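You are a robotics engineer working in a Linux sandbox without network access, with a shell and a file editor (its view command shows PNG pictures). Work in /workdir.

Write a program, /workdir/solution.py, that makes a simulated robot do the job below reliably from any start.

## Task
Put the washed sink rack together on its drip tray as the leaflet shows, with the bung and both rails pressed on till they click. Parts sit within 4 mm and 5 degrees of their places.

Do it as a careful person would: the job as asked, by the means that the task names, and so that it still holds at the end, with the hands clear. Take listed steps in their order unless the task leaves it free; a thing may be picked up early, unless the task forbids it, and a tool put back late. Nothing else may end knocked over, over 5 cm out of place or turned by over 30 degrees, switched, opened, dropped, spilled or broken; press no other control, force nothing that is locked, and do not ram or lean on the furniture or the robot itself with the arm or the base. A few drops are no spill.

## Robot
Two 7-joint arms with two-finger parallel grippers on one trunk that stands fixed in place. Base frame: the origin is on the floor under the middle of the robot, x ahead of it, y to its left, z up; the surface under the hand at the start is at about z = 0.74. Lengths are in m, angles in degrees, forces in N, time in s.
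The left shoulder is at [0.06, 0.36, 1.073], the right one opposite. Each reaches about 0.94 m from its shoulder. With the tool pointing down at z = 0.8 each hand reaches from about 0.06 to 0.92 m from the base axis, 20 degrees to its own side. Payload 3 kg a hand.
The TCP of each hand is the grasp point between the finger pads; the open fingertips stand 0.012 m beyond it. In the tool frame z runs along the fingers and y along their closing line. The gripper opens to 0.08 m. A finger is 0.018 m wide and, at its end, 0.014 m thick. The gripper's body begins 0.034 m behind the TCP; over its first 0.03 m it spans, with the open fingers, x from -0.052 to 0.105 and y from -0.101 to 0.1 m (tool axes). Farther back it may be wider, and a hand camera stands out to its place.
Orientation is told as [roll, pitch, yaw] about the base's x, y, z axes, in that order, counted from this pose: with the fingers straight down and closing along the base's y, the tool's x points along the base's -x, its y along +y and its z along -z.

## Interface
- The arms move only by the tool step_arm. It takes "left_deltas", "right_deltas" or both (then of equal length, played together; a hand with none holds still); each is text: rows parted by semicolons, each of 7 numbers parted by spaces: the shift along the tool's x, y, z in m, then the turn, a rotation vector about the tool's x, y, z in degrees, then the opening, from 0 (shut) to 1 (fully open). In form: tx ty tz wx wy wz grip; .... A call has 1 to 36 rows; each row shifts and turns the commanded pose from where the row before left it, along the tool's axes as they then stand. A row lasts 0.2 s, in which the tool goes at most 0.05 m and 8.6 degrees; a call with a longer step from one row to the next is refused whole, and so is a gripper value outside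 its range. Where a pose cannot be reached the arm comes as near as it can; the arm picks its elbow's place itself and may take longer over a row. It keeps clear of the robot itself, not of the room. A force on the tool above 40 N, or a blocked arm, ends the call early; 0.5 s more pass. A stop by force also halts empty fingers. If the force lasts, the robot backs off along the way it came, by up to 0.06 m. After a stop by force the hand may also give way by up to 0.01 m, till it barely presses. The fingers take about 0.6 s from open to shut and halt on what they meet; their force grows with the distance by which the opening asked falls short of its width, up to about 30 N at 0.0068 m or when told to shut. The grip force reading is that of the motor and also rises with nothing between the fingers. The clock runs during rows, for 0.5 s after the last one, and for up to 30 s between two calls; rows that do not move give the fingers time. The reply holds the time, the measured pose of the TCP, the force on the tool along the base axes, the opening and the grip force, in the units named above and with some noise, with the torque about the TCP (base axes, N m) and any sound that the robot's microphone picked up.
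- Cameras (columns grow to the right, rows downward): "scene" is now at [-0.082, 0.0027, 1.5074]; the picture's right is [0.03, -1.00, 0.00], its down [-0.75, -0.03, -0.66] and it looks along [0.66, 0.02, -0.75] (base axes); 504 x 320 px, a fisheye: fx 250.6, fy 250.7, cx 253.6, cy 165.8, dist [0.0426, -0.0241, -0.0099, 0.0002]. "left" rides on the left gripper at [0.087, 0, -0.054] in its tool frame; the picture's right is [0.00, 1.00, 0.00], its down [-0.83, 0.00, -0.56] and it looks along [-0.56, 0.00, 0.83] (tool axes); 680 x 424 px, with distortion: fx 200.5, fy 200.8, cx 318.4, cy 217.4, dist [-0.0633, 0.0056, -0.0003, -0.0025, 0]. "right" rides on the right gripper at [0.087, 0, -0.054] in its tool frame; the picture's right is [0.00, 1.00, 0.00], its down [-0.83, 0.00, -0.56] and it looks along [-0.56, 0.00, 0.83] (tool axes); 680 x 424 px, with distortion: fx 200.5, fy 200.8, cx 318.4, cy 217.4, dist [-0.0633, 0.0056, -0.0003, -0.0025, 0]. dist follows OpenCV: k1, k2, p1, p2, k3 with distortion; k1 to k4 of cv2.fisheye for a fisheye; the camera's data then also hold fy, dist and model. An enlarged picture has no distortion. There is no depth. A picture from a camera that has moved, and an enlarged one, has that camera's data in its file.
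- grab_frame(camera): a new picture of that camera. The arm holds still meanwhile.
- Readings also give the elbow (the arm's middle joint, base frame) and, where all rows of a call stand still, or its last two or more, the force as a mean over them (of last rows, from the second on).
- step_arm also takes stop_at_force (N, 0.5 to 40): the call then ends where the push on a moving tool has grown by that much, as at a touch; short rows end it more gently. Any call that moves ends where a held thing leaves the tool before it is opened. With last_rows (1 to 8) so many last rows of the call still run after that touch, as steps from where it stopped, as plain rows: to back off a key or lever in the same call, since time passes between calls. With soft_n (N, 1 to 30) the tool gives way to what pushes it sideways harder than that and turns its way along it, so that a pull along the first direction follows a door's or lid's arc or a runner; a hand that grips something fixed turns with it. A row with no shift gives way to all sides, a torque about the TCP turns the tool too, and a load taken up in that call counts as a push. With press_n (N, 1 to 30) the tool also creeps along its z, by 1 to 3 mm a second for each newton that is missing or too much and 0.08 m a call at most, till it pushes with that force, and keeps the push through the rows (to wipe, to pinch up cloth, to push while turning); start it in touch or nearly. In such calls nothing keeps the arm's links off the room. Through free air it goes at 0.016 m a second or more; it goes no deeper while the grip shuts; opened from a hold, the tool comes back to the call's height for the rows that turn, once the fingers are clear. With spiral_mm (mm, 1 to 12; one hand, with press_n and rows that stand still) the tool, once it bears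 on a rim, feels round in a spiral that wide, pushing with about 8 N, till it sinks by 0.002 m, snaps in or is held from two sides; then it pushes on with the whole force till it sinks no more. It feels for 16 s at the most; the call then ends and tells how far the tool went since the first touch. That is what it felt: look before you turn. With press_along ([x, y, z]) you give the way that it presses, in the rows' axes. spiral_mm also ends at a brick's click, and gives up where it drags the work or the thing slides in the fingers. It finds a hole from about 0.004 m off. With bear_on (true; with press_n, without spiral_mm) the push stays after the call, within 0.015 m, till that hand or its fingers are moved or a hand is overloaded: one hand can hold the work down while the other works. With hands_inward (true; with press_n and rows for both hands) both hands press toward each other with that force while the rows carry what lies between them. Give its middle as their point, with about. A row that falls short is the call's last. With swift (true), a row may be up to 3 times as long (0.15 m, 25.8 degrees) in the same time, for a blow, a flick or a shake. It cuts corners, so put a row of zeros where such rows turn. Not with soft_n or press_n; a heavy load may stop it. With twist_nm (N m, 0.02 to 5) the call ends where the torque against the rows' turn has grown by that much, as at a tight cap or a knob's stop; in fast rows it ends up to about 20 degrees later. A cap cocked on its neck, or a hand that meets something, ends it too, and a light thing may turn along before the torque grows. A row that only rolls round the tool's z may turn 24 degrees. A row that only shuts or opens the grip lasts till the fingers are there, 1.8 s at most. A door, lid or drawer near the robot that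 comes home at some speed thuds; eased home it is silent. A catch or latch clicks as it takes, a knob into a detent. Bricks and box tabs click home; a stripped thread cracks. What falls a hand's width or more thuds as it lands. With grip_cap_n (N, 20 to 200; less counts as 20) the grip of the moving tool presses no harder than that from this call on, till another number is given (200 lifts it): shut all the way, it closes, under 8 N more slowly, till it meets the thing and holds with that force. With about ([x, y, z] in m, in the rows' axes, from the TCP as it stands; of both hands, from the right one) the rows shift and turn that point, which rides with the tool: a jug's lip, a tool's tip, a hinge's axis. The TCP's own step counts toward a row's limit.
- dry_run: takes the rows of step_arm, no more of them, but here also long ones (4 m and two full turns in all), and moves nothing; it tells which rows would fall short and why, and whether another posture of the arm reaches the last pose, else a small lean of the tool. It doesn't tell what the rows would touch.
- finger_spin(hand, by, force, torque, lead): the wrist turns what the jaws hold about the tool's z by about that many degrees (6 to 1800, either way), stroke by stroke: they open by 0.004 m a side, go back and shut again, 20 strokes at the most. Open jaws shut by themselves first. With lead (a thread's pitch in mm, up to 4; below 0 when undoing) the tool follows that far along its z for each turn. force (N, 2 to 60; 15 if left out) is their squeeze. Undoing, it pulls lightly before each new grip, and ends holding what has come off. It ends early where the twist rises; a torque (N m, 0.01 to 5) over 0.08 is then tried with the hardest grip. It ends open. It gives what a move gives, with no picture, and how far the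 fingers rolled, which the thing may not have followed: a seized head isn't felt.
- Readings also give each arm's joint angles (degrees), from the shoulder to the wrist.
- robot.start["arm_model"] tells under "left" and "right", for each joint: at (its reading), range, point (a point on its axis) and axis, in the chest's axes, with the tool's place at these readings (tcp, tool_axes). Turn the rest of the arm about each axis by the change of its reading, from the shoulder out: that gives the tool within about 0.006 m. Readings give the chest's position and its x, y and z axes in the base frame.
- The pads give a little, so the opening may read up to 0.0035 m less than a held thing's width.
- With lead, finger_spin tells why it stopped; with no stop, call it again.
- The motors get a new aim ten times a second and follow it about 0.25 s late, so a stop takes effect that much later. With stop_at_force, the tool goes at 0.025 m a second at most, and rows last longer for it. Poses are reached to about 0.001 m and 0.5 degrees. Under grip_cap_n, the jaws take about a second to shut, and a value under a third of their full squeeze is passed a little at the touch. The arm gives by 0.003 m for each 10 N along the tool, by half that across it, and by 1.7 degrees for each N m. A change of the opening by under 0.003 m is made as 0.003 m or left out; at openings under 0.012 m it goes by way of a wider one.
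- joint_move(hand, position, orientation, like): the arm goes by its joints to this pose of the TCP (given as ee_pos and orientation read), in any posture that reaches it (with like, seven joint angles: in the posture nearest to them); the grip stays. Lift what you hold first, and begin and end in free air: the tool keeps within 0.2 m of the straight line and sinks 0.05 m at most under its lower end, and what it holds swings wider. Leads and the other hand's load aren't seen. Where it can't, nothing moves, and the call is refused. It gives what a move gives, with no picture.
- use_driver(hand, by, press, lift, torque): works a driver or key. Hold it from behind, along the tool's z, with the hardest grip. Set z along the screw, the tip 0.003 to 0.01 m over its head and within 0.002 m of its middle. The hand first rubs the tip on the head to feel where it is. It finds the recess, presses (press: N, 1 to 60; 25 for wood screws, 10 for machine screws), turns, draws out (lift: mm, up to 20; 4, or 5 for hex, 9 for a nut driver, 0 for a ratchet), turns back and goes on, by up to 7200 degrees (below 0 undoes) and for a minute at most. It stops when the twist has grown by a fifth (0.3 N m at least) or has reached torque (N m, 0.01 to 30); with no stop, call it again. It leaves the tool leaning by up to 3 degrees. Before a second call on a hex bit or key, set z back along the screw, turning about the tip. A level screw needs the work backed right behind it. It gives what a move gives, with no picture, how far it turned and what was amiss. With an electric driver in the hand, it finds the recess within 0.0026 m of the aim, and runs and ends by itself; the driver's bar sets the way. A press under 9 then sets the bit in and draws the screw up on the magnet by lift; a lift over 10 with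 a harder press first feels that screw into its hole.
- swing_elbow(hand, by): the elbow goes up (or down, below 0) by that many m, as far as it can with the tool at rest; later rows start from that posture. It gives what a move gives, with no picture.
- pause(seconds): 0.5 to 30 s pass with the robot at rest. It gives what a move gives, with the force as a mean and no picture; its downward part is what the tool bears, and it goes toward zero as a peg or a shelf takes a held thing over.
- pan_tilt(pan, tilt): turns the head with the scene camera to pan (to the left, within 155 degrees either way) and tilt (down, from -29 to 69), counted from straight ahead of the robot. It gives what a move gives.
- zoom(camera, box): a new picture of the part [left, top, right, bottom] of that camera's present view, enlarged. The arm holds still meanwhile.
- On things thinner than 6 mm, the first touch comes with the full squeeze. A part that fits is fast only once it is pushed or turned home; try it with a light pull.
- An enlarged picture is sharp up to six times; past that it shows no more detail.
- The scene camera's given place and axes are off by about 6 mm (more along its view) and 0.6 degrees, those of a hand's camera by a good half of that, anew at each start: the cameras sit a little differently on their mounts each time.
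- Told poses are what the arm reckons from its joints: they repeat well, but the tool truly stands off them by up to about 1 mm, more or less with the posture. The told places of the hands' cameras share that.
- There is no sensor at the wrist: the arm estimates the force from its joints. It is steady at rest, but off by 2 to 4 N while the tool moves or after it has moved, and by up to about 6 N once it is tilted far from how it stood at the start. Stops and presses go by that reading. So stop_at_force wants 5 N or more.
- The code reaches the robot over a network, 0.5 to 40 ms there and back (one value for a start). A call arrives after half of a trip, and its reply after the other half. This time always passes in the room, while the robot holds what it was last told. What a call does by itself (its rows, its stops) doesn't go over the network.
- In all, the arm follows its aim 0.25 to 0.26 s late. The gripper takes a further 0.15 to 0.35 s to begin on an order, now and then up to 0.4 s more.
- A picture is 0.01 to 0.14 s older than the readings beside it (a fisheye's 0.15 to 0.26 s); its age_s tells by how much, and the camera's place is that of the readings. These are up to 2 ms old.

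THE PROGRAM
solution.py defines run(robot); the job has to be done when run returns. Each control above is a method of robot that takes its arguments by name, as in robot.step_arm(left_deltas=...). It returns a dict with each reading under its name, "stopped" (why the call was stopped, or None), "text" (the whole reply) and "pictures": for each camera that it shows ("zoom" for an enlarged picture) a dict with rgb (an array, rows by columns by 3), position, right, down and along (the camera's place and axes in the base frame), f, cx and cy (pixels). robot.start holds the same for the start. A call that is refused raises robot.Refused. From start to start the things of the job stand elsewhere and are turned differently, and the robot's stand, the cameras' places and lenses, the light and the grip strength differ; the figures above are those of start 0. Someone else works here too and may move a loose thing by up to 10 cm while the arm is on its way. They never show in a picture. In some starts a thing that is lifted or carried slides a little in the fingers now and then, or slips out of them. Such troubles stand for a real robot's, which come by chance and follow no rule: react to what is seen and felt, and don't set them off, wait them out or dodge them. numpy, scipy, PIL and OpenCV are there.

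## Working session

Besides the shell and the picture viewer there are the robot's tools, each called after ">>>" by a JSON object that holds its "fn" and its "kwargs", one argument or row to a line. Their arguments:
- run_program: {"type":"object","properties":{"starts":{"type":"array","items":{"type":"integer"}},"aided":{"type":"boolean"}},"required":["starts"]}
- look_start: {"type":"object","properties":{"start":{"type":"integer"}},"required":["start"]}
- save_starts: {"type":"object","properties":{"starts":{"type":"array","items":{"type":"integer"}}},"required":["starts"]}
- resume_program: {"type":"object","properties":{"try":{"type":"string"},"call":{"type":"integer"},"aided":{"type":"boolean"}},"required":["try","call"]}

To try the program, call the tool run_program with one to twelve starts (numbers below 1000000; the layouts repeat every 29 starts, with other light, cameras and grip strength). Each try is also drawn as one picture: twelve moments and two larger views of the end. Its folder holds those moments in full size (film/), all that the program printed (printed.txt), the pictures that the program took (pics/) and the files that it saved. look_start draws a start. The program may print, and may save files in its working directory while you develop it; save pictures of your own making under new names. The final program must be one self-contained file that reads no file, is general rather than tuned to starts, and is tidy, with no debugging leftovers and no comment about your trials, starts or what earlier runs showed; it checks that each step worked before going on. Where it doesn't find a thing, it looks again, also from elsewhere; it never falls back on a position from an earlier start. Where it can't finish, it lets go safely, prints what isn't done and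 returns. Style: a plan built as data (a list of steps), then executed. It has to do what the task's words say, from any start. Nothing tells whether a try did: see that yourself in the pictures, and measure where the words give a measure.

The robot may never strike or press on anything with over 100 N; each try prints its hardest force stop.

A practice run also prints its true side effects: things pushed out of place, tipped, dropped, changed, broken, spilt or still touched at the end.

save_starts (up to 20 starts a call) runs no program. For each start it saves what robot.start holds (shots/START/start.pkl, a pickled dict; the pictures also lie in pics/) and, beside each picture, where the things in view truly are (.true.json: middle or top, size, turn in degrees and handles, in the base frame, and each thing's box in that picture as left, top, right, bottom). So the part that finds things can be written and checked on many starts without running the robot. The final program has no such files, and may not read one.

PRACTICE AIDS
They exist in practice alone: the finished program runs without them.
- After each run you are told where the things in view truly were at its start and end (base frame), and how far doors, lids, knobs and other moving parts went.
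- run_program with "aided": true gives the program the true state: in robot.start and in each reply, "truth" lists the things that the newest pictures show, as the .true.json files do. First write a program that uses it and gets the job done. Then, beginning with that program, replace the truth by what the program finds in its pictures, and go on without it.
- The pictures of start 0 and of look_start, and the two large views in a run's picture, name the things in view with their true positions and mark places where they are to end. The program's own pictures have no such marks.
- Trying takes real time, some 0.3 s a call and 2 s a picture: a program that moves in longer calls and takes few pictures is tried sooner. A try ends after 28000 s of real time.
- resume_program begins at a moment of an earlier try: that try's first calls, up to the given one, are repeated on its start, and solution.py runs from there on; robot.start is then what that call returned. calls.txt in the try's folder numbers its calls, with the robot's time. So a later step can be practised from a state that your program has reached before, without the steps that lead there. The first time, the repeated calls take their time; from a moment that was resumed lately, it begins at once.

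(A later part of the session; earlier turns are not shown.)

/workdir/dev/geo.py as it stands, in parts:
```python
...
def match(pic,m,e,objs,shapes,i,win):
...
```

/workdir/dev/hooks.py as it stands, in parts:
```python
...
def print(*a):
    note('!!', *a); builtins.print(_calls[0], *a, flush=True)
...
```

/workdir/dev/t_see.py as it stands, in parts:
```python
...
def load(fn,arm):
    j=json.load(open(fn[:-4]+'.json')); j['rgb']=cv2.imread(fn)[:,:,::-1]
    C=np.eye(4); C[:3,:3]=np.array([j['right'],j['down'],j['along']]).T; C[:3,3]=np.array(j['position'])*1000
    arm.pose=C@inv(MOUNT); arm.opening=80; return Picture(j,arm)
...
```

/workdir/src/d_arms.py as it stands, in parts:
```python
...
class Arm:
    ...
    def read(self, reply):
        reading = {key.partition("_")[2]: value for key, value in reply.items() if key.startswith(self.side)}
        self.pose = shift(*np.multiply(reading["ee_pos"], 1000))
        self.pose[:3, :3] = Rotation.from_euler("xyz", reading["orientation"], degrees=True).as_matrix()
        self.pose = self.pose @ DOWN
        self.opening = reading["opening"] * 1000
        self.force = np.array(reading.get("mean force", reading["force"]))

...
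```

```bash
cd /workdir; f(){ awk -v a=$2 -v b=$3 '$1>=a && $1<=b' runs/032_start$1/notes.txt | grep -v -e '  sees' -e '  offer' -e 'search ' | cut -c1-170; echo; }; f 1 35 80; f 7 35 80; f 10 35 90; f 18 35 90; awk '$1>=93 && $1<=102' runs/032_start1/track.txt
```

```text
35 !! bung: let fall on purpose
37 LOST bung [ 712.4 -242.7  740. ]
43 rack [-0.3  0.3  0.1] 0.1 [774.6  99.5] 0.77 1346
43   fallen bung [ 686.8 -250.1  753.1] [ 0.6 -0.8 -0. ] [95. 76. 73. 73. 72. 72.] 0.69
49   fallen bung [ 687.1 -249.7  753.7] [-0.7  0.7 -0. ] [110.  84.  87.  82.  83.  76.] 0.57
49 make room end 8.0 4.33 25.0
49 take bung right 8.0 [-3.   5.2 -1. ] [194.8  16.2   4.   -0. ] [90.  90.   0.1 -0. ]
55 before take [ 0.3  0.3  0.1 -0.   0.  -0. ] 0.82 88
58 gripped 17.0 [ 1.3  0.2 -0.4 -0.2  0.1  0.1] [ 1.3  0.6 -0.9]
59 meeting [600.4  -4.9 983.5  87.6  45.1   4.6  -0. ] [601.8  17.7 997.6 -87.6 -45.1   4.6   0. ]
61 in hand [-0.1  0.  -0.1 -0.   0.1  0. ] 0.71 24
65 gripped 24.6 [0.2 0.2 0.1 0.1 0.1 0.1] [-0.4  0.8 -2.2]
70 in hand [ 0.1  0.1  0.2 -0.1  0.3 -0. ] 0.8 53
70 rack [ 0.4 -0.   0.5] -0.08 [775.2  99.4] 0.86 193
70 base [0. 0. 0.] -0.0 0.86 193
75 down [ 0.2 -0.1  7.7] [-0.3  0.  -0.3]
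76    heard: snap
76 pressed [ 0.9 -0.9 -1.3] 1
80 rack [0.1 0.6 0.3] -0.15 [775.7  99.8] 0.78 76
80 after [ 0.  -0.2  0.2 -0.   0.  -0. ] 0.85 85
80 == right end
80 take end right 1.1 [-12.2   0.   36.1] [ 7.2  1.  -7.9  0. ] [-0.2 -0.  -8.   0. ]

35 !! bung: let fall on purpose
37 LOST bung [715.9 -28.8 740. ]
43 rack [-0.6  0.4  0.2] 0.05 [774.8 100.4] 0.83 2496
43   fallen bung [746.  -38.9 757.2] [-0.  0. -1.] [111.  92.  87.  88.  54.] 0.67
49   fallen bung [746.2 -38.9 757.3] [ 0. -0. -1.] [114.  97.  94.] 0.57
49 take bung right 2.2 [ 0.   0.  -3.5] [-38.    0.   -0.1   0. ] [ 150.6 -174.1   45.6    0. ]
54 before take [-0.2 -0.3  0.  -0.   0.   0. ] 0.71 92
57 gripped 17.1 [-0.5 -0.   0.2 -0.   0.2  0.1] [0.  0.6 1. ]
58 meeting [600.   -3.5 980.  120.   90.   -0.    0. ] [600.   22.5 980.  -30.  -90.    0.    0. ]
61 in hand [-0.1  0.1  0.1 -0.1 -0.1  0. ] 0.77 31
65 gripped 24.5 [ 0.3  0.3 -0.7 -0.2  0.1  0. ] [-4.8  0.6 -3.9]
70 in hand [-0.2  0.2  0.4 -0.   0.  -0. ] 0.77 52
70 rack [ 1.1 -0.6  0.7] -0.11 [776.1  99.6] 0.82 198
70 base [0. 0. 0.] -0.0 0.82 197
75 down [ 0.3 -0.6  7.4] [-1.3 -0.2 -0.3]
76    heard: snap
76 pressed [ 1.  -0.8 -0.1] 1
80 rack [0.1 0.3 0.3] -0.08 [776.5  99.8] 0.79 74
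80 after [-0.  -0.3  0.3  0.   0.   0. ] 0.83 86
80 == right end
80 take end right 1.2 [-12.2   0.   36.1] [-4.7 -0.7 -8.   0. ] [-0.2 -0.  -8.   0. ]

35 !! bung: let fall on purpose
37 LOST bung [ 638.4 -118.   740. ]
44 rack [-1.2 -0.6 -0.1] -0.04 [775.1  99.4] 0.84 2204
44   fallen bung [ 646.4 -191.1  752.9] [ 0.7 -0.7  0. ] [95. 67. 68. 64. 65. 65.] 0.72
50   fallen bung [ 646.4 -190.8  753.3] [-0.2  1.   0. ] [98. 82. 74. 74. 81. 74.] 0.55
50 make room holder 25.0 4.96 0.02
50 take holder right 0.0 [ 0.  0. 77.] [16.6 -0.  -0.   0. ] [16.6 -0.  -0.   0. ]
55 before take [ 0.1 -0.1  0.3  0.  -0.  -1. ] 0.6 251
58 gripped 49.8 [-0.8  0.1 -0.6  0.1 -0.1 -0.3] [-1.2  0.8  0.5]
61 in hand [ 0.3  0.2 -0.5 -0.  -0.4  0.2] 0.79 221
65 down [ 0.7 -0.5  0.7] [-0.2  0.   5.7]
68 take bung right 5.0 [ 0.  6. -1.] [92.2  0.5 -9.6  0. ] [90. 90. -0.  0.]
74 before take [ 0.4  0.  -0.2 -0.   0.2  0. ] 0.78 90
77 gripped 16.9 [ 0.2  0.2 -0.7 -0.  -0.1  0.1] [-0.8 -0.3  0.1]
78 meeting [600.   -4.9 983.5  90.   45.   -0.    0. ] [600.   17.7 997.7 -90.  -45.   -0.    0. ]
81 in hand [ 0.1  0.  -0.3 -0.  -0.4 -0. ] 0.56 25
86 gripped 24.9 [ 0.1  0.2 -0.3  0.  -0.4 -0. ] [ 0.1  1.5 -0.6]

35 !! bung: let fall on purpose
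37 LOST bung [666.  -88.4 740. ]
43 rack [ 0.4  0.2 -0. ] 0.1 [774.7 100. ] 0.78 2316
43   fallen bung [ 601.9 -122.3  753.1] [-0.4  0.9 -0. ] [90. 73. 71. 71. 71. 68.] 0.65
49   fallen bung [ 601.8 -122.1  753.8] [-1.   0.2  0. ] [108.  81.  81.  80.  77.  76.] 0.55
49 make room rail 11.58 4.14 0.65
49 take rail right 0.7 [-0.  0. 18.] [76.4 -0.   0.   0. ] [76.4 -0.   0.   0. ]
54 before take [-0.3  0.3  0.4 -0.  -0.  -0.1] 0.93 228
57 gripped 23.2 [ 0.1 -0.6 -0.4  0.2  0.1  0.2] [-0.8 -0.1  0.6]
60 in hand [ 0.2  0.1 -0.8 -0.  -0.  -0.1] 0.94 154
63 down [ 0.4 -0.1  0.7] [ 0.3 -0.4  4.3]
66 take bung left 4.1 [-6.  0. -1.] [-40.4   6.9  -6.2   0. ] [-90. -90.   0.   0.]
72 before take [-0.  -0.1  0.1  0.1 -0.  -0. ] 0.76 91
75 gripped 17.1 [ 0.7  0.1 -0.5  0.1  0.2 -0.2] [-0.7 -1.2  0.4]
76 meeting [600.    4.9 983.5 -90.  -45.    0.    0. ] [600.  -17.7 997.7  90.   45.   -0.    0. ]
78 in hand [-0.1  0.  -0.3 -0.   0.1 -0. ] 0.7 23
82 gripped 24.6 [ 0.4 -0.3  1.6  0.   0.   0. ] [-3.8 -1.2  2.3]
87 in hand [ 0.4  0.1  0.6  0.1 -0.3 -0. ] 0.74 55
87 rack [-0.  -0.8  0.9] 0.16 [774.3  99.4] 0.81 192
87 base [-0. -0.  0.] 0.0 0.81 192

93 right [-0.2  3.8  9.3] [-3.3 -2.6 -0.1] [14.4  0.1 -0.1] 23.8 [ 0.9  0.7 -2.7] {} False
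94 right [0. 0. 0.] [-3.2 -2.8  0.3] [14.4  0.1 -0.2] 29.7 [ 0.1  1.3 -1.9] {} False
95 right [0. 0. 0.] [-3.3 -2.8  0.3] [14.4  0.1 -0.2] 0.0 [-0.3  1.4 -1.3] {} False
96 right [0. 0. 0.] [-3.2 -2.8  0.3] [14.4  0.1 -0.1] 28.1 [-0.3  1.3 -1.2] {} False
97 right [-4.5 14.8 25.7] [-2.9 -9.8  3.8] [14.4  0.1 -0.2] 28.1 [-0.2  0.3 -1.6] {} False
98 right [ 2.9  9.8 -3.8] [ -4.6 -10.3   3. ] [13.7  0.2 -0.3] 28.1 [ 1.3  0.3 -1. ] {} False
99 right [ 4.6 10.3 -3. ] [ -6.7 -10.2   3.2] [12.5  0.2  0.1] 28.1 [ 1.2  0.  -0.9] {} False
100 right [-4.5 14.8 25.7] [ -8.3 -17.7   5.3] [12.4  0.3  0.1] 28.1 [ 0.9  0.8 -1.8] {} False
101 right [ 8.3 17.7 -5.3] [ -8.3 -17.7   5.3] [12.4  0.3  0.1] 28.1 [ 0.7  0.9 -1.4] {} False
102 right [ 8.3 17.7 -5.3] [ -8.6 -17.6   5.2] [12.1  0.3  0.1] 28.1 [ 0.4  0.8 -1.5] {} False
```

```bash
cd /workdir; grep -A1 '^9[13] step' runs/032_start1/replies.txt | cut -c1-900; awk '$1>=88 && $1<=93' runs/032_start1/track.txt;  grep -A1 '^17[13] step' runs/032_start7/replies.txt | cut -c1-900; python3 - <<'E'
import pickle
s=pickle.load(open('/workdir/shots/0/start.pkl','rb')); m=s['arm_model']['right']
print(m)
E
```

```text
91 step_arm {'right_deltas': '8 rows'}
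   t: 250.7 left_ee_pos: [0.4799, 0.4703, 1.0202] left_orientation: [0.2, 0.1, -0.3] left_force: [-0.7, 0.2, -1.2] left_mean force: [-0.68, 0.09, -1.22] left_moment: [0.04, 0.11, 0.09] left_opening: 0.0308 left_grip_force: 0.1 left_joint angles: [12.7, -17.7, -26.8, 143.8, -10.3, 52.6, -7.1] left_elbow: [0.0429, 0.4019, 1.3959] right_ee_pos: [0.8057, -0.1253, 0.7961] right_orientation: [-0.1, -8.0, 7.2] right_force: [-0.6, 0.4, -3.0] right_mean force: [-0.38, 0.63, -2.83] right_moment: [-0.17, -0.27, -0.09] right_opening: 0.0238 right_grip_force: 33.3 right_joint angles: [5.6, 61.3, 17.9, 68.2, -23.4, 45.9, 21.6] right_elbow: [0.3709, -0.3039, 1.1562] right joints allow a turn about the tool's z of: [120.0, -240.0] chest position: [-0.0, -0.0001, 1.0731] chest axes: [[1.0, 0.0, 0.0], [0.0, 1.0, 0.0], [0.0, 0.0, 1.0]] head pan, tilt: [-15.1, 43.6]
--
93 step_arm {'right_deltas': '10 rows'}
   t: 255.6 left_ee_pos: [0.4799, 0.4703, 1.0202] left_orientation: [0.2, 0.1, -0.3] left_force: [-0.5, 0.3, -1.6] left_moment: [0.01, 0.0, 0.13] left_opening: 0.0308 left_grip_force: 0.2 left_joint angles: [12.7, -17.7, -26.8, 143.8, -10.3, 52.6, -7.1] left_elbow: [0.0429, 0.4019, 1.3959] right_ee_pos: [0.7662, 0.0245, 0.8385] right_orientation: [-15.9, -7.9, 3.3] right_force: [0.9, 0.7, -2.7] right_moment: [-0.1, -0.09, -0.11] right_opening: 0.0238 right_grip_force: 33.3 right_joint angles: [30.7, 79.4, 7.7, 24.5, -25.8, 78.5, 35.8] right_elbow: [0.334, -0.1839, 1.0511] right hand out of reach, approached as far as the arm can: row 6 (row 6: the arm is stretched; short by 0.002 m and 5.0 degrees) right joints allow a turn about the tool's z of: [90.0, -240.0] chest position: [0.0001, -0.0001, 1.0731] chest axes: [[1.0, 0.0, -0.0001], [0.0, 1.0, 0.0], [0.0001, 0.0, 1.0]] head pan, tilt:
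88 right [ -4.1  -0.2 -25.2] [0.1 0.6 0.3] [-0.1 -0.  -0. ] 30.0 [ 0.8 -0.1 -1.7] {} False
89 right [  3.5   0.4 -24.8] [-0.2  0.7  0.1] [-0.1 -0.  -0. ] 30.0 [ 1.6 -0.7 -0.8] {'stop_at_force': 12} False
90 right [0. 0. 0.] [-0.1  0.8  0.3] [-0.1 -0.   0.1] 23.8 [ 1.7 -0.6 -0.6] {} False
91 right [ 0.  0. 20.] [-0.2  0.8  0. ] [-0.1 -0.  -0. ] 23.8 [-0.4  0.6 -2.8] {} False
92 right [-36.2 149.4  33.3] [-0.1  0.5  0.2] [-0.1 -0.   0.4] 23.8 [ 0.5 -0.4 -1.7] {} False
93 right [-0.2  3.8  9.3] [-3.3 -2.6 -0.1] [14.4  0.1 -0.1] 23.8 [ 0.9  0.7 -2.7] {} False
171 step_arm {'right_deltas': '8 rows'}
   t: 458.0 left_ee_pos: [0.4799, 0.4703, 1.0197] left_orientation: [-0.1, 0.2, -0.2] left_force: [-1.0, -2.6, -1.1] left_mean force: [-0.99, -2.62, -1.1] left_moment: [0.12, -0.08, -0.17] left_opening: 0.0287 left_grip_force: 0.2 left_joint angles: [93.8, 41.2, -113.4, 141.0, 41.6, 65.4, -46.8] left_elbow: [0.123, 0.172, 1.3317] right_ee_pos: [0.8062, -0.1836, 0.8079] right_orientation: [0.2, 8.0, 6.2] right_force: [0.3, 1.8, -1.4] right_mean force: [0.32, 1.87, -1.33] right_moment: [-0.33, -0.05, -0.11] right_opening: 0.0238 right_grip_force: 32.2 right_joint angles: [-148.7, -77.3, 133.7, 42.9, 46.9, 80.6, -5.7] right_elbow: [0.365, -0.244, 1.087] right joints allow a turn about the tool's z of: [120.0, -210.0] chest position: [-0.0001, -0.0, 1.073] chest axes: [[1.0, 0.0, 0.0], [0.0, 1.0, 0.0], [0.0, 0.0, 1.0]] head pan, tilt: [3.4, 49.3]
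--
173 step_arm {'right_deltas': '10 rows'}
   t: 466.7 left_ee_pos: [0.4801, 0.4701, 1.0197] left_orientation: [-0.1, 0.3, -0.2] left_force: [-1.5, 0.0, -0.4] left_moment: [-0.16, -0.2, -0.17] left_opening: 0.0287 left_grip_force: 0.0 left_joint angles: [93.8, 41.2, -113.4, 140.9, 41.6, 65.4, -46.8] left_elbow: [0.1241, 0.1722, 1.332] right_ee_pos: [0.7595, 0.0668, 0.8889] right_orientation: [6.5, 8.3, -179.2] right_force: [-0.1, 1.0, -1.6] right_moment: [-0.26, -0.09, -0.26] right_opening: 0.0238 right_grip_force: 31.9 right_joint angles: [-137.3, -75.6, 147.6, 28.8, 21.9, 75.7, -150.7] right_elbow: [0.3281, -0.1731, 1.084] right hand out of reach, approached as far as the arm can: row 4 (row 4: joint 3 at its end (1 is at the shoulder); short by 0.002 m and 5.0 degrees) right joints allow a turn about the tool's z of: [270.0, -60.0] chest position: [0.0, -0.0, 1.073] chest axes: [[1.0, 0.0, -0.0001], [0.0, 1.0, 0.0], [0.0001, 0
{'at': [20.73, -9.21, 5.64, 128.23, 1.04, 60.94, 25.81], 'range': [[-164.0, 164.0], [-99.0, 99.0], [-164.0, 164.0], [6.0, 174.0], [-164.0, 164.0], [-33.0, 179.0], [-209.0, 119.0]], 'point': [[0.06, -0.36, 0.0], [0.06, -0.36, 0.0], [0.0127, -0.3779, 0.3119], [0.0856, -0.3416, 0.3251], [0.4232, -0.1768, 0.2107], [0.4232, -0.1768, 0.2107], [0.5025, -0.1385, 0.1037]], 'axis': [[0.0, 0.0, 1.0], [-0.354, 0.9353, 0.0], [-0.1498, -0.0567, 0.9871], [-0.443, 0.8964, -0.0157], [0.787, 0.3804, -0.4857], [-0.4351, 0.9004, 0.0001], [-0.0001, 0.0001, -1.0]], 'slides': [False, False, False, False, False, False, False], 'tcp': [0.5025, -0.1385, 0.0037], 'tool_axes': [[-1.0, 0.0002, 0.0001], [0.0002, 1.0, 0.0001], [-0.0001, 0.0001, -1.0]]}
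```

```bash
cd /workdir; cat > dev/joints.py <<'E'
import sys,re,glob,numpy as np
np.set_printoptions(precision=0,suppress=True,linewidth=200)
for r in sys.argv[1:]:
    T=open(r+'/replies.txt').read(); o=r[5:]
    for s in ('left','right'):
        J=np.array([eval(x) for x in re.findall(s+r'_joint angles: (\[.*?\])',T)])
        o+='  %s %s'%(s[0],' '.join('%d..%d'%(a,b) for a,b in zip(J.min(0),J.max(0))))
    print(o,'| short',len(re.findall('out of reach',T)),set(re.findall(r'\(row \d+: ([a-z0-9 ]*)',T)))
E
python3 dev/joints.py runs/025_* runs/027_* runs/031_* runs/032_*; grep -B1 'joint angles' runs/032_start7/replies.txt | python3 -c "
import sys,re
n=0
for l in sys.stdin:
    m=re.match(r'(\d+) ',l)
    if m: n=int(m[1]); continue
    if 54<=n<=84 or 110<=n<=135 and n%2: print(n,*re.findall(r'joint angles: (\[.*?\])',l))
"
```

```text
025_start15  l -35..64 -18..75 -41..27 48..144 -29..43 -15..77 -158..69  r -8..47 -24..72 -51..24 49..143 -23..35 19..74 -164..75 | short 0 set()
025_start16  l -29..82 -26..79 -67..25 47..143 -29..55 -22..81 -164..69  r -9..40 -18..69 -36..25 47..144 -19..29 30..75 -155..75 | short 0 set()
025_start17  l -13..73 -24..72 -59..19 49..144 -22..65 -27..74 -163..69  r -33..33 -16..78 -16..30 39..144 -38..6 25..73 -135..75 | short 0 set()
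025_start18  l -39..85 -27..75 -70..28 48..143 -26..59 -23..77 -164..69  r -7..54 -29..75 -58..23 46..143 -30..41 2..75 -188..75 | short 0 set()
025_start19  l -5..100 -18..83 -118..11 44..144 -12..78 -9..80 -166..69  r -15..33 -16..74 -17..28 46..144 -38..10 24..74 -155..75 | short 0 set()
025_start5  l -38..56 -27..74 -54..29 49..144 -31..39 -20..75 -156..69  r -58..33 -21..76 -17..68 44..144 -55..17 19..74 -147..75 | short 0 set()
027_start41  l -24..104 -16..69 -121..25 46..144 -24..59 -25..75 -164..69  r -43..23 -17..76 1..42 45..148 -51..10 31..75 -149..82 | short 0 set()
027_start42  l -10..103 -16..83 -120..19 43..143 -21..73 -14..82 -136..68  r -17..32 -16..72 -14..25 44..144 -29..4 24..73 -145..75 | short 0 set()
027_start43  l -26..74 -22..81 -64..21 48..144 -25..58 -14..80 -162..69  r -9..54 -19..78 -37..26 46..144 -15..25 18..74 -167..76 | short 0 set()
027_start44  l -35..64 -28..74 -55..27 47..144 -29..44 -14..78 -157..68  r -41..34 -16..72 -10..42 43..148 -33..8 21..74 -158..82 | short 0 set()
027_start45  l -25..80 -26..81 -65..21 47..143 -25..57 -22..81 -165..69  r -9..38 -17..68 -30..25 48..144 -20..23 28..75 -178..75 | short 0 set()
027_start46  l -13..80 -27..71 -67..19 50..144 -27..64 -27..74 -167..69  r -33..33 -16..77 -17..30 41..144 -37..6 25..73 -135..75 | short 0 set()
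031_start0  l -13..90 -28..78 -77..19 48..144 -28..58 -18..80 -152..79  r -29..34 -17..72 -18..43 48..144 -32..11 22..71 -160..84 | short 0 set()
031_start1  l -30..43 -16..84 -53..25 46..144 -36..66 -12..82 -105..71  r -8..35 -16..72 -17..24 48..143 -26..8 22..73 -162..75 | short 0 set()
031_start11  l -31..94 -16..86 -113..21 44..143 -18..87 -16..87 -151..68  r -12..40 -17..73 -25..27 41..144 -26..11 20..72 -159..78 | short 0 set()
031_start14  l -26..45 -16..79 -50..22 48..144 -25..56 -17..78 -103..73  r -10..40 -17..72 -28..26 49..144 -15..25 24..71 -167..76 | short 0 set()
031_start3  l -31..53 -16..72 -39..27 49..144 -52..26 -18..74 -148..93  r -38..37 -17..68 -26..36 50..144 -21..0 18..65 -58..79 | short 0 set()
031_start8  l -52..27 -16..81 -16..48 41..144 -55..18 -5..77 -110..113  r -9..44 -19..69 -35..26 49..143 -14..10 21..69 -95..76 | short 0 set()
032_start1  l -14..33 -17..63 -27..12 63..144 -10..56 46..62 -102..69  r -27..42 -16..79 -21..29 24..143 -25..50 35..86 -194..75 | short 11 {'the arm is stretched'}
032_start10  l -4..43 -20..63 -36..11 64..144 -14..64 27..70 -183..69  r -148..20 -88..54 0..147 41..148 -48..74 21..84 -203..81 | short 0 set()
032_start18  l -140..32 -16..55 -8..127 79..143 -28..22 25..62 -86..69  r -11..45 -16..82 -32..23 23..144 -10..60 21..89 -108..75 | short 11 {'the arm is stretched'}
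032_start7  l -13..93 -19..80 -113..11 51..144 -14..99 46..85 -203..69  r -150..42 -79..69 -23..161 22..144 -48..98 19..87 -176..75 | short 10 {'the arm is stretched', 'joint 3 at its end '}
55 [-13.5, -15.7, -1.2, 143.8, -0.5, 52.1, -14.5] [38.3, 60.7, -20.1, 67.5, 21.5, 55.3, 53.6]
56 [-13.5, -15.7, -1.2, 143.8, -0.5, 52.1, -14.5] [37.7, 63.5, -19.4, 66.1, 21.8, 53.7, 53.6]
57 [-13.5, -15.7, -1.2, 143.8, -0.5, 52.1, -14.5] [37.7, 63.4, -19.4, 66.2, 21.8, 53.7, 53.6]
58 [-13.5, -15.7, -1.2, 143.8, -0.5, 52.1, -14.5] [38.1, 61.2, -19.7, 67.4, 21.3, 54.8, 53.7]
59 [-13.5, -15.7, -1.3, 143.8, -0.5, 52.1, -14.5] [0.0, 28.3, 19.5, 115.1, 96.1, 68.7, -166.3]
60 [-13.5, -15.7, -1.3, 143.8, -0.5, 52.1, -14.5] [-1.1, 29.3, 20.1, 116.1, 98.0, 72.5, -176.5]
60
62 [0.3, 24.9, 4.6, 121.2, 92.9, 85.5, -86.4] [-1.1, 29.3, 20.1, 116.1, 98.0, 72.5, -176.5]
63 [4.5, 26.4, 8.3, 119.0, 97.9, 80.0, -86.3] [-1.1, 29.3, 20.1, 116.1, 98.0, 72.5, -176.5]
64 [6.1, 27.3, 9.6, 117.7, 99.7, 77.8, -86.3] [-1.1, 29.3, 20.1, 116.1, 98.0, 72.5, -176.5]
65 [6.1, 27.3, 9.6, 117.7, 99.7, 77.8, -86.4] [-1.1, 29.3, 20.1, 116.1, 98.0, 72.5, -176.5]
66 [6.1, 27.3, 9.6, 117.7, 99.7, 77.8, -86.3] [-1.1, 29.3, 20.1, 116.1, 98.0, 72.5, -176.5]
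67 [6.1, 27.3, 9.6, 117.7, 99.7, 77.8, -86.3] [-6.3, 26.8, 16.9, 119.6, 93.0, 78.6, -176.3]
68 [6.1, 27.3, 9.6, 117.7, 99.7, 77.8, -86.3] [-24.0, -16.0, 9.1, 144.2, 3.2, 51.5, -17.1]
69 [38.8, 60.7, -12.0, 64.8, 12.5, 55.8, -64.3] [-23.9, -16.0, 9.1, 144.2, 3.2, 51.5, -17.1]
69
71 [38.7, 60.8, -12.0, 64.5, 12.5, 56.1, -64.3] [-23.9, -16.0, 9.1, 144.2, 3.2, 51.5, -17.1]
72 [38.5, 62.9, -11.6, 63.3, 12.5, 55.0, -64.2] [-23.9, -16.0, 9.1, 144.2, 3.2, 51.5, -17.1]
73 [38.2, 62.9, -11.3, 63.3, 12.7, 54.9, -64.5] [-23.9, -16.0, 9.1, 144.2, 3.2, 51.5, -17.1]
74 [38.2, 62.9, -11.3, 63.2, 12.7, 54.8, -64.5] [-23.9, -16.0, 9.1, 144.2, 3.2, 51.5, -17.1]
75 [38.2, 63.5, -11.2, 62.9, 12.5, 54.6, -64.3] [-23.9, -16.0, 9.1, 144.2, 3.2, 51.5, -17.1]
76 [37.9, 64.1, -10.7, 62.9, 12.3, 53.3, -64.2] [-23.9, -16.0, 9.1, 144.2, 3.2, 51.5, -17.1]
77 [37.9, 64.3, -10.7, 62.6, 12.1, 53.8, -64.2] [-23.9, -16.0, 9.1, 144.2, 3.2, 51.5, -17.1]
78 [38.1, 64.5, -11.0, 62.3, 11.9, 54.2, -63.8] [-23.9, -16.0, 9.1, 144.2, 3.2, 51.5, -17.1]
79 [38.2, 61.4, -11.0, 64.0, 11.4, 55.5, -63.8] [-23.9, -16.0, 9.1, 144.2, 3.2, 51.5, -17.1]
79
81 [22.0, -19.1, -36.0, 143.6, -14.2, 52.9, -3.9] [-23.9, -15.9, 9.1, 144.1, 3.2, 51.5, -17.1]
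82 [22.0, -19.5, -36.1, 143.6, -13.8, 53.3, -4.2] [-23.9, -16.0, 9.1, 144.2, 3.2, 51.5, -17.1]
83 [22.0, -19.5, -36.0, 143.6, -13.8, 53.3, -4.2] [3.5, 42.8, 21.5, 77.4, -16.3, 62.8, 32.0]
83
115 [21.9, -19.5, -35.9, 143.6, -13.7, 53.3, -4.2] [7.1, 67.9, 42.2, 62.6, -48.0, 69.5, -125.6]
117 [21.9, -19.5, -35.9, 143.6, -13.7, 53.3, -4.2] [7.5, 69.8, 41.1, 62.3, -48.6, 67.5, -125.5]
119 [21.9, -19.5, -35.9, 143.6, -13.7, 53.3, -4.2] [-48.9, 52.6, 82.8, 129.9, -27.8, 22.6, -136.3]
123 [65.2, 14.8, -53.0, 112.8, 64.8, 64.3, -199.7] [-48.7, 52.5, 82.9, 130.0, -27.9, 22.4, -136.1]
125 [65.0, 24.5, -47.5, 110.6, 75.2, 60.8, -203.1] [-48.7, 52.5, 82.9, 130.0, -27.9, 22.4, -136.1]
127 [65.0, 24.5, -47.5, 110.6, 75.2, 60.7, -203.2] [-48.8, 52.6, 82.8, 130.1, -28.0, 22.0, -136.1]
129 [64.9, 24.4, -47.3, 110.6, 75.2, 60.7, -203.2] [-141.8, 25.8, 128.6, 143.4, -24.4, 55.7, 4.1]
131 [58.4, 74.8, -61.0, 70.1, 64.8, 69.6, -4.0] [-141.6, 25.8, 128.5, 143.4, -24.5, 55.7, 4.1]
135 [58.2, 75.1, -61.1, 69.6, 64.0, 70.2, -2.5] [-141.6, 25.8, 128.5, 143.4, -24.5, 55.7, 4.2]
```

```bash
cd /workdir && wc -l src/*.py && cat src/d_arms.py
```

```text
  111 src/a_poses.py
  276 src/b_shapes.py
  460 src/c_seeing.py
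  157 src/d_arms.py
  181 src/e_planning.py
  303 src/f_scene.py
  456 src/g_job.py
 1944 total

# ----------------------------------------------------------------------------- arms

class Trouble(Exception):
    """Something went wrong that another try may mend."""


def tool_pose(place, yaw, lean=NONE):
    """Fingers down and turned by `yaw`, then leant by a rotation vector."""
    return twist([*place, *lean]) @ spin(Z, yaw) @ DOWN


def camera_pose(shot):
    pose = np.eye(4)
    pose[:3] = np.array([shot["right"], shot["down"], shot["along"], np.multiply(shot["position"], 1000)]).T
    return twist(untwist(pose))


class Arm:
    """One arm, with its gripper and camera."""

    def __init__(self, robot, side):
        self.robot, self.side, self.sign = robot, side, 1 if side == "left" else -1
        self.shoulder = np.array([60, 360 * self.sign, 1073])
        self.read(robot.start)
        self.aim, self.grip = self.pose, 80.0
        self.lens = robot.start["pictures"][side]
        self.mount = self.told_mount = inv(self.pose) @ camera_pose(self.lens)
        self.zoom, self.table_colour, self.clicks = 1.0, None, 0

    def read(self, reply):
        reading = {key.partition("_")[2]: value for key, value in reply.items() if key.startswith(self.side)}
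        self.pose = shift(*np.multiply(reading["ee_pos"], 1000))
        self.pose[:3, :3] = Rotation.from_euler("xyz", reading["orientation"], degrees=True).as_matrix()
        self.pose = self.pose @ DOWN
        self.opening = reading["opening"] * 1000
        self.force = np.array(reading.get("mean force", reading["force"]))

    def posture(self, pose):
        """The pose's place, yaw and lean; the yaw is counted as the wrist can reach it."""
        lean = unit(np.cross(-Z, pose[:3, 2])) * np.degrees(np.arccos(np.clip(-pose[2, 2], -1, 1)))
        yaw = heading(twist([0, 0, 0, *-lean]) @ pose @ DOWN)
        middle = self.easy_yaw(pose)
        return np.r_[pose[:3, 3], middle + (yaw - middle + 180) % 360 - 180, lean]

    def easy_yaw(self, pose):
        way = pose[:3, 3] - self.shoulder
        return np.degrees(np.arctan2(way[1], way[0])) - 45 * self.sign

    def reach_to_spare(self, pose):
        """How much farther the arm could stretch, or the wrist turn."""
        way = pose[:3, 3] - 207 * pose[:3, 2] - self.shoulder
        along = way @ pose[:3, 2]
        stretch = np.hypot(along, norm(way - along * pose[:3, 2]) - 88)
        return min(717 - stretch, 150 - abs(self.posture(pose)[3] - self.easy_yaw(pose)))

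    def line(self, start, end, pace=30.0):
        """Poses from `start` to `end`, at most `pace` apart, that begin and end gently."""
        a, b = self.posture(start), self.posture(end)
        count = max(norm((b - a)[:3]) / pace, norm((b - a)[3:]) / min(7.0, pace / 2), 1e-3)
        steps = np.ones(int(np.ceil(count)))
        if len(steps) > 1:
            steps = np.r_[0.3, steps, 0.3]
        postures = a + np.outer(np.cumsum(steps) / steps.sum(), b - a)
        return [tool_pose(row[:3], row[3], row[4:]) for row in postures]

    def follow(self, poses, **options):
        """Steps through the poses; gives the last reply."""
        for first in range(0, len(poses), 36):
            chain = [self.aim, *poses[first:first + 36]]
            steps = [untwist(inv(a) @ b) for a, b in zip(chain, chain[1:])]
            rows = [" ".join(f"{value:.6f}" for value in (*step[:3] / 1000, *step[3:], self.grip / 80)) for step in steps]
            reply = self.robot.step_arm(**{self.side + "_deltas": ";".join(rows)}, **options)
            self.read(reply)
            self.aim = chain[-1]
            with open("track.txt", "a") as o: o.write(f"{_calls[0]} {self.side} {(self.aim - chain[0])[:3, 3]} {(self.pose - self.aim)[:3, 3]} {untwist(self.pose @ inv(self.aim))[3:]} {self.opening:.1f} {self.force} {options} {bool(reply['stopped'])}\n")  #dev
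            self.clicks += bool(re.search(r"heard:.*(snap|click)", reply["text"]))
            if reply["stopped"]:
                self.aim = self.pose
                row = re.search(r"stopped in row (\d+).*on the row's line", reply["text"])
                if row:
                    start, step = chain[int(row[1]) - 1], steps[int(row[1]) - 1]
                    share = untwist(inv(start) @ self.pose)[:3] @ step[:3] / max(step[:3] @ step[:3], 1e-6)
                    self.aim = start @ twist(step * min(share, 1))
                break
        return reply

    @property
    def miss(self):
        """How far the tool is from its aim; a turn counts by what it does to a part's end."""
        six = untwist(inv(self.pose) @ self.aim)
        return max(norm(six[:3]), 1.6 * norm(six[3:]))

    def go(self, *targets, pace=30.0):
        """Moves through free air, by way of all the targets."""
        poses = [self.aim]
        for target in targets:
            poses += self.line(poses[-1], target, pace)
        self.glide(poses[1:])
        self.trim(2.0)

    def glide(self, poses):
        reply = self.follow(poses + poses[-1:] * 2)
        if reply["stopped"]:
            raise Trouble(f"the {self.side} arm was stopped: {reply['stopped']}")

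    def trim(self, within):
        """Makes up for what the arm falls short of its aim, unless something is in the way."""
        for _ in range(2):
            if self.miss > within and norm(self.force) < 8:
                target, self.aim = self.aim, self.pose
                self.glide(self.line(self.aim, target))
        if self.miss > 2.5:
            raise Trouble(f"the {self.side} arm does not get where it should")

    def feel(self, target, force, pace):
        """Moves toward the target until something pushes back with this force; tells whether it did."""
        return bool(self.follow(self.line(self.aim, target, pace), stop_at_force=force)["stopped"])

    def feel_round(self):
        """Presses down lightly and feels round in a spiral until the load sinks."""
        self.follow([self.aim] * 2, press_n=10, spiral_mm=5, press_along=[float(value) for value in -self.aim[2, :3]])
        self.aim = self.pose

        self.grip = float(np.clip(opening, 0, 80))
        self.follow([self.aim] * 3)

    def look(self, points=None):
        """An enlarged picture that shows these points, or else a wide one."""
        box = [95, 20, 545, 300]
        if points is not None:
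            local = moved(inv(self.pose @ self.mount), points)
            flat = np.clip(local[:, :2] / np.maximum(local[:, 2:], 5), -1.3, 1.3)
            square = (flat ** 2).sum(1, keepdims=True)
            flat *= 1 + self.lens["dist"][0] * square + self.lens["dist"][1] * square ** 2
            pixels = np.clip(flat * self.lens["f"] + (self.lens["cx"], self.lens["cy"]), 0, (680, 424))
            half = np.clip(((np.ptp(pixels, axis=0) + 20) / (680, 424)).max(), 1 / 6, 0.75) * np.array([340, 212])
            middle = np.clip((pixels.min(0) + pixels.max(0)) / 2, half, (680, 424) - half)
            box = [int(value) for value in (*middle - half, *middle + half)]
        shot = self.robot.zoom(camera=self.side, box=box)["pictures"]["zoom"]
        return Picture(shot, self)

    def view(self, target, distance, yaw, lean=0.0):
        """The tool's pose, leaning forward by `lean`, that has `target` amid a wide picture."""
        pose = spin(Z, yaw) @ spin(Y, -lean) @ DOWN
        middle = self.mount[:3, 3] + distance * unit(Z - 0.33 * X)
        return shift(*np.subtract(target, moved(pose, middle))) @ pose

    def over(self, spot, yaw):
        """The tool's pose, within reach, for a wide picture of the table round `spot`."""
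        pose = self.view((*spot[:2], TABLE), 270, yaw)
        inward = shift(*10 * unit((self.shoulder - spot) * (1, 1, 0)))
        for _ in range(25):
            if self.reach_to_spare(pose) < 10:
                pose = inward @ pose
        return pose
```

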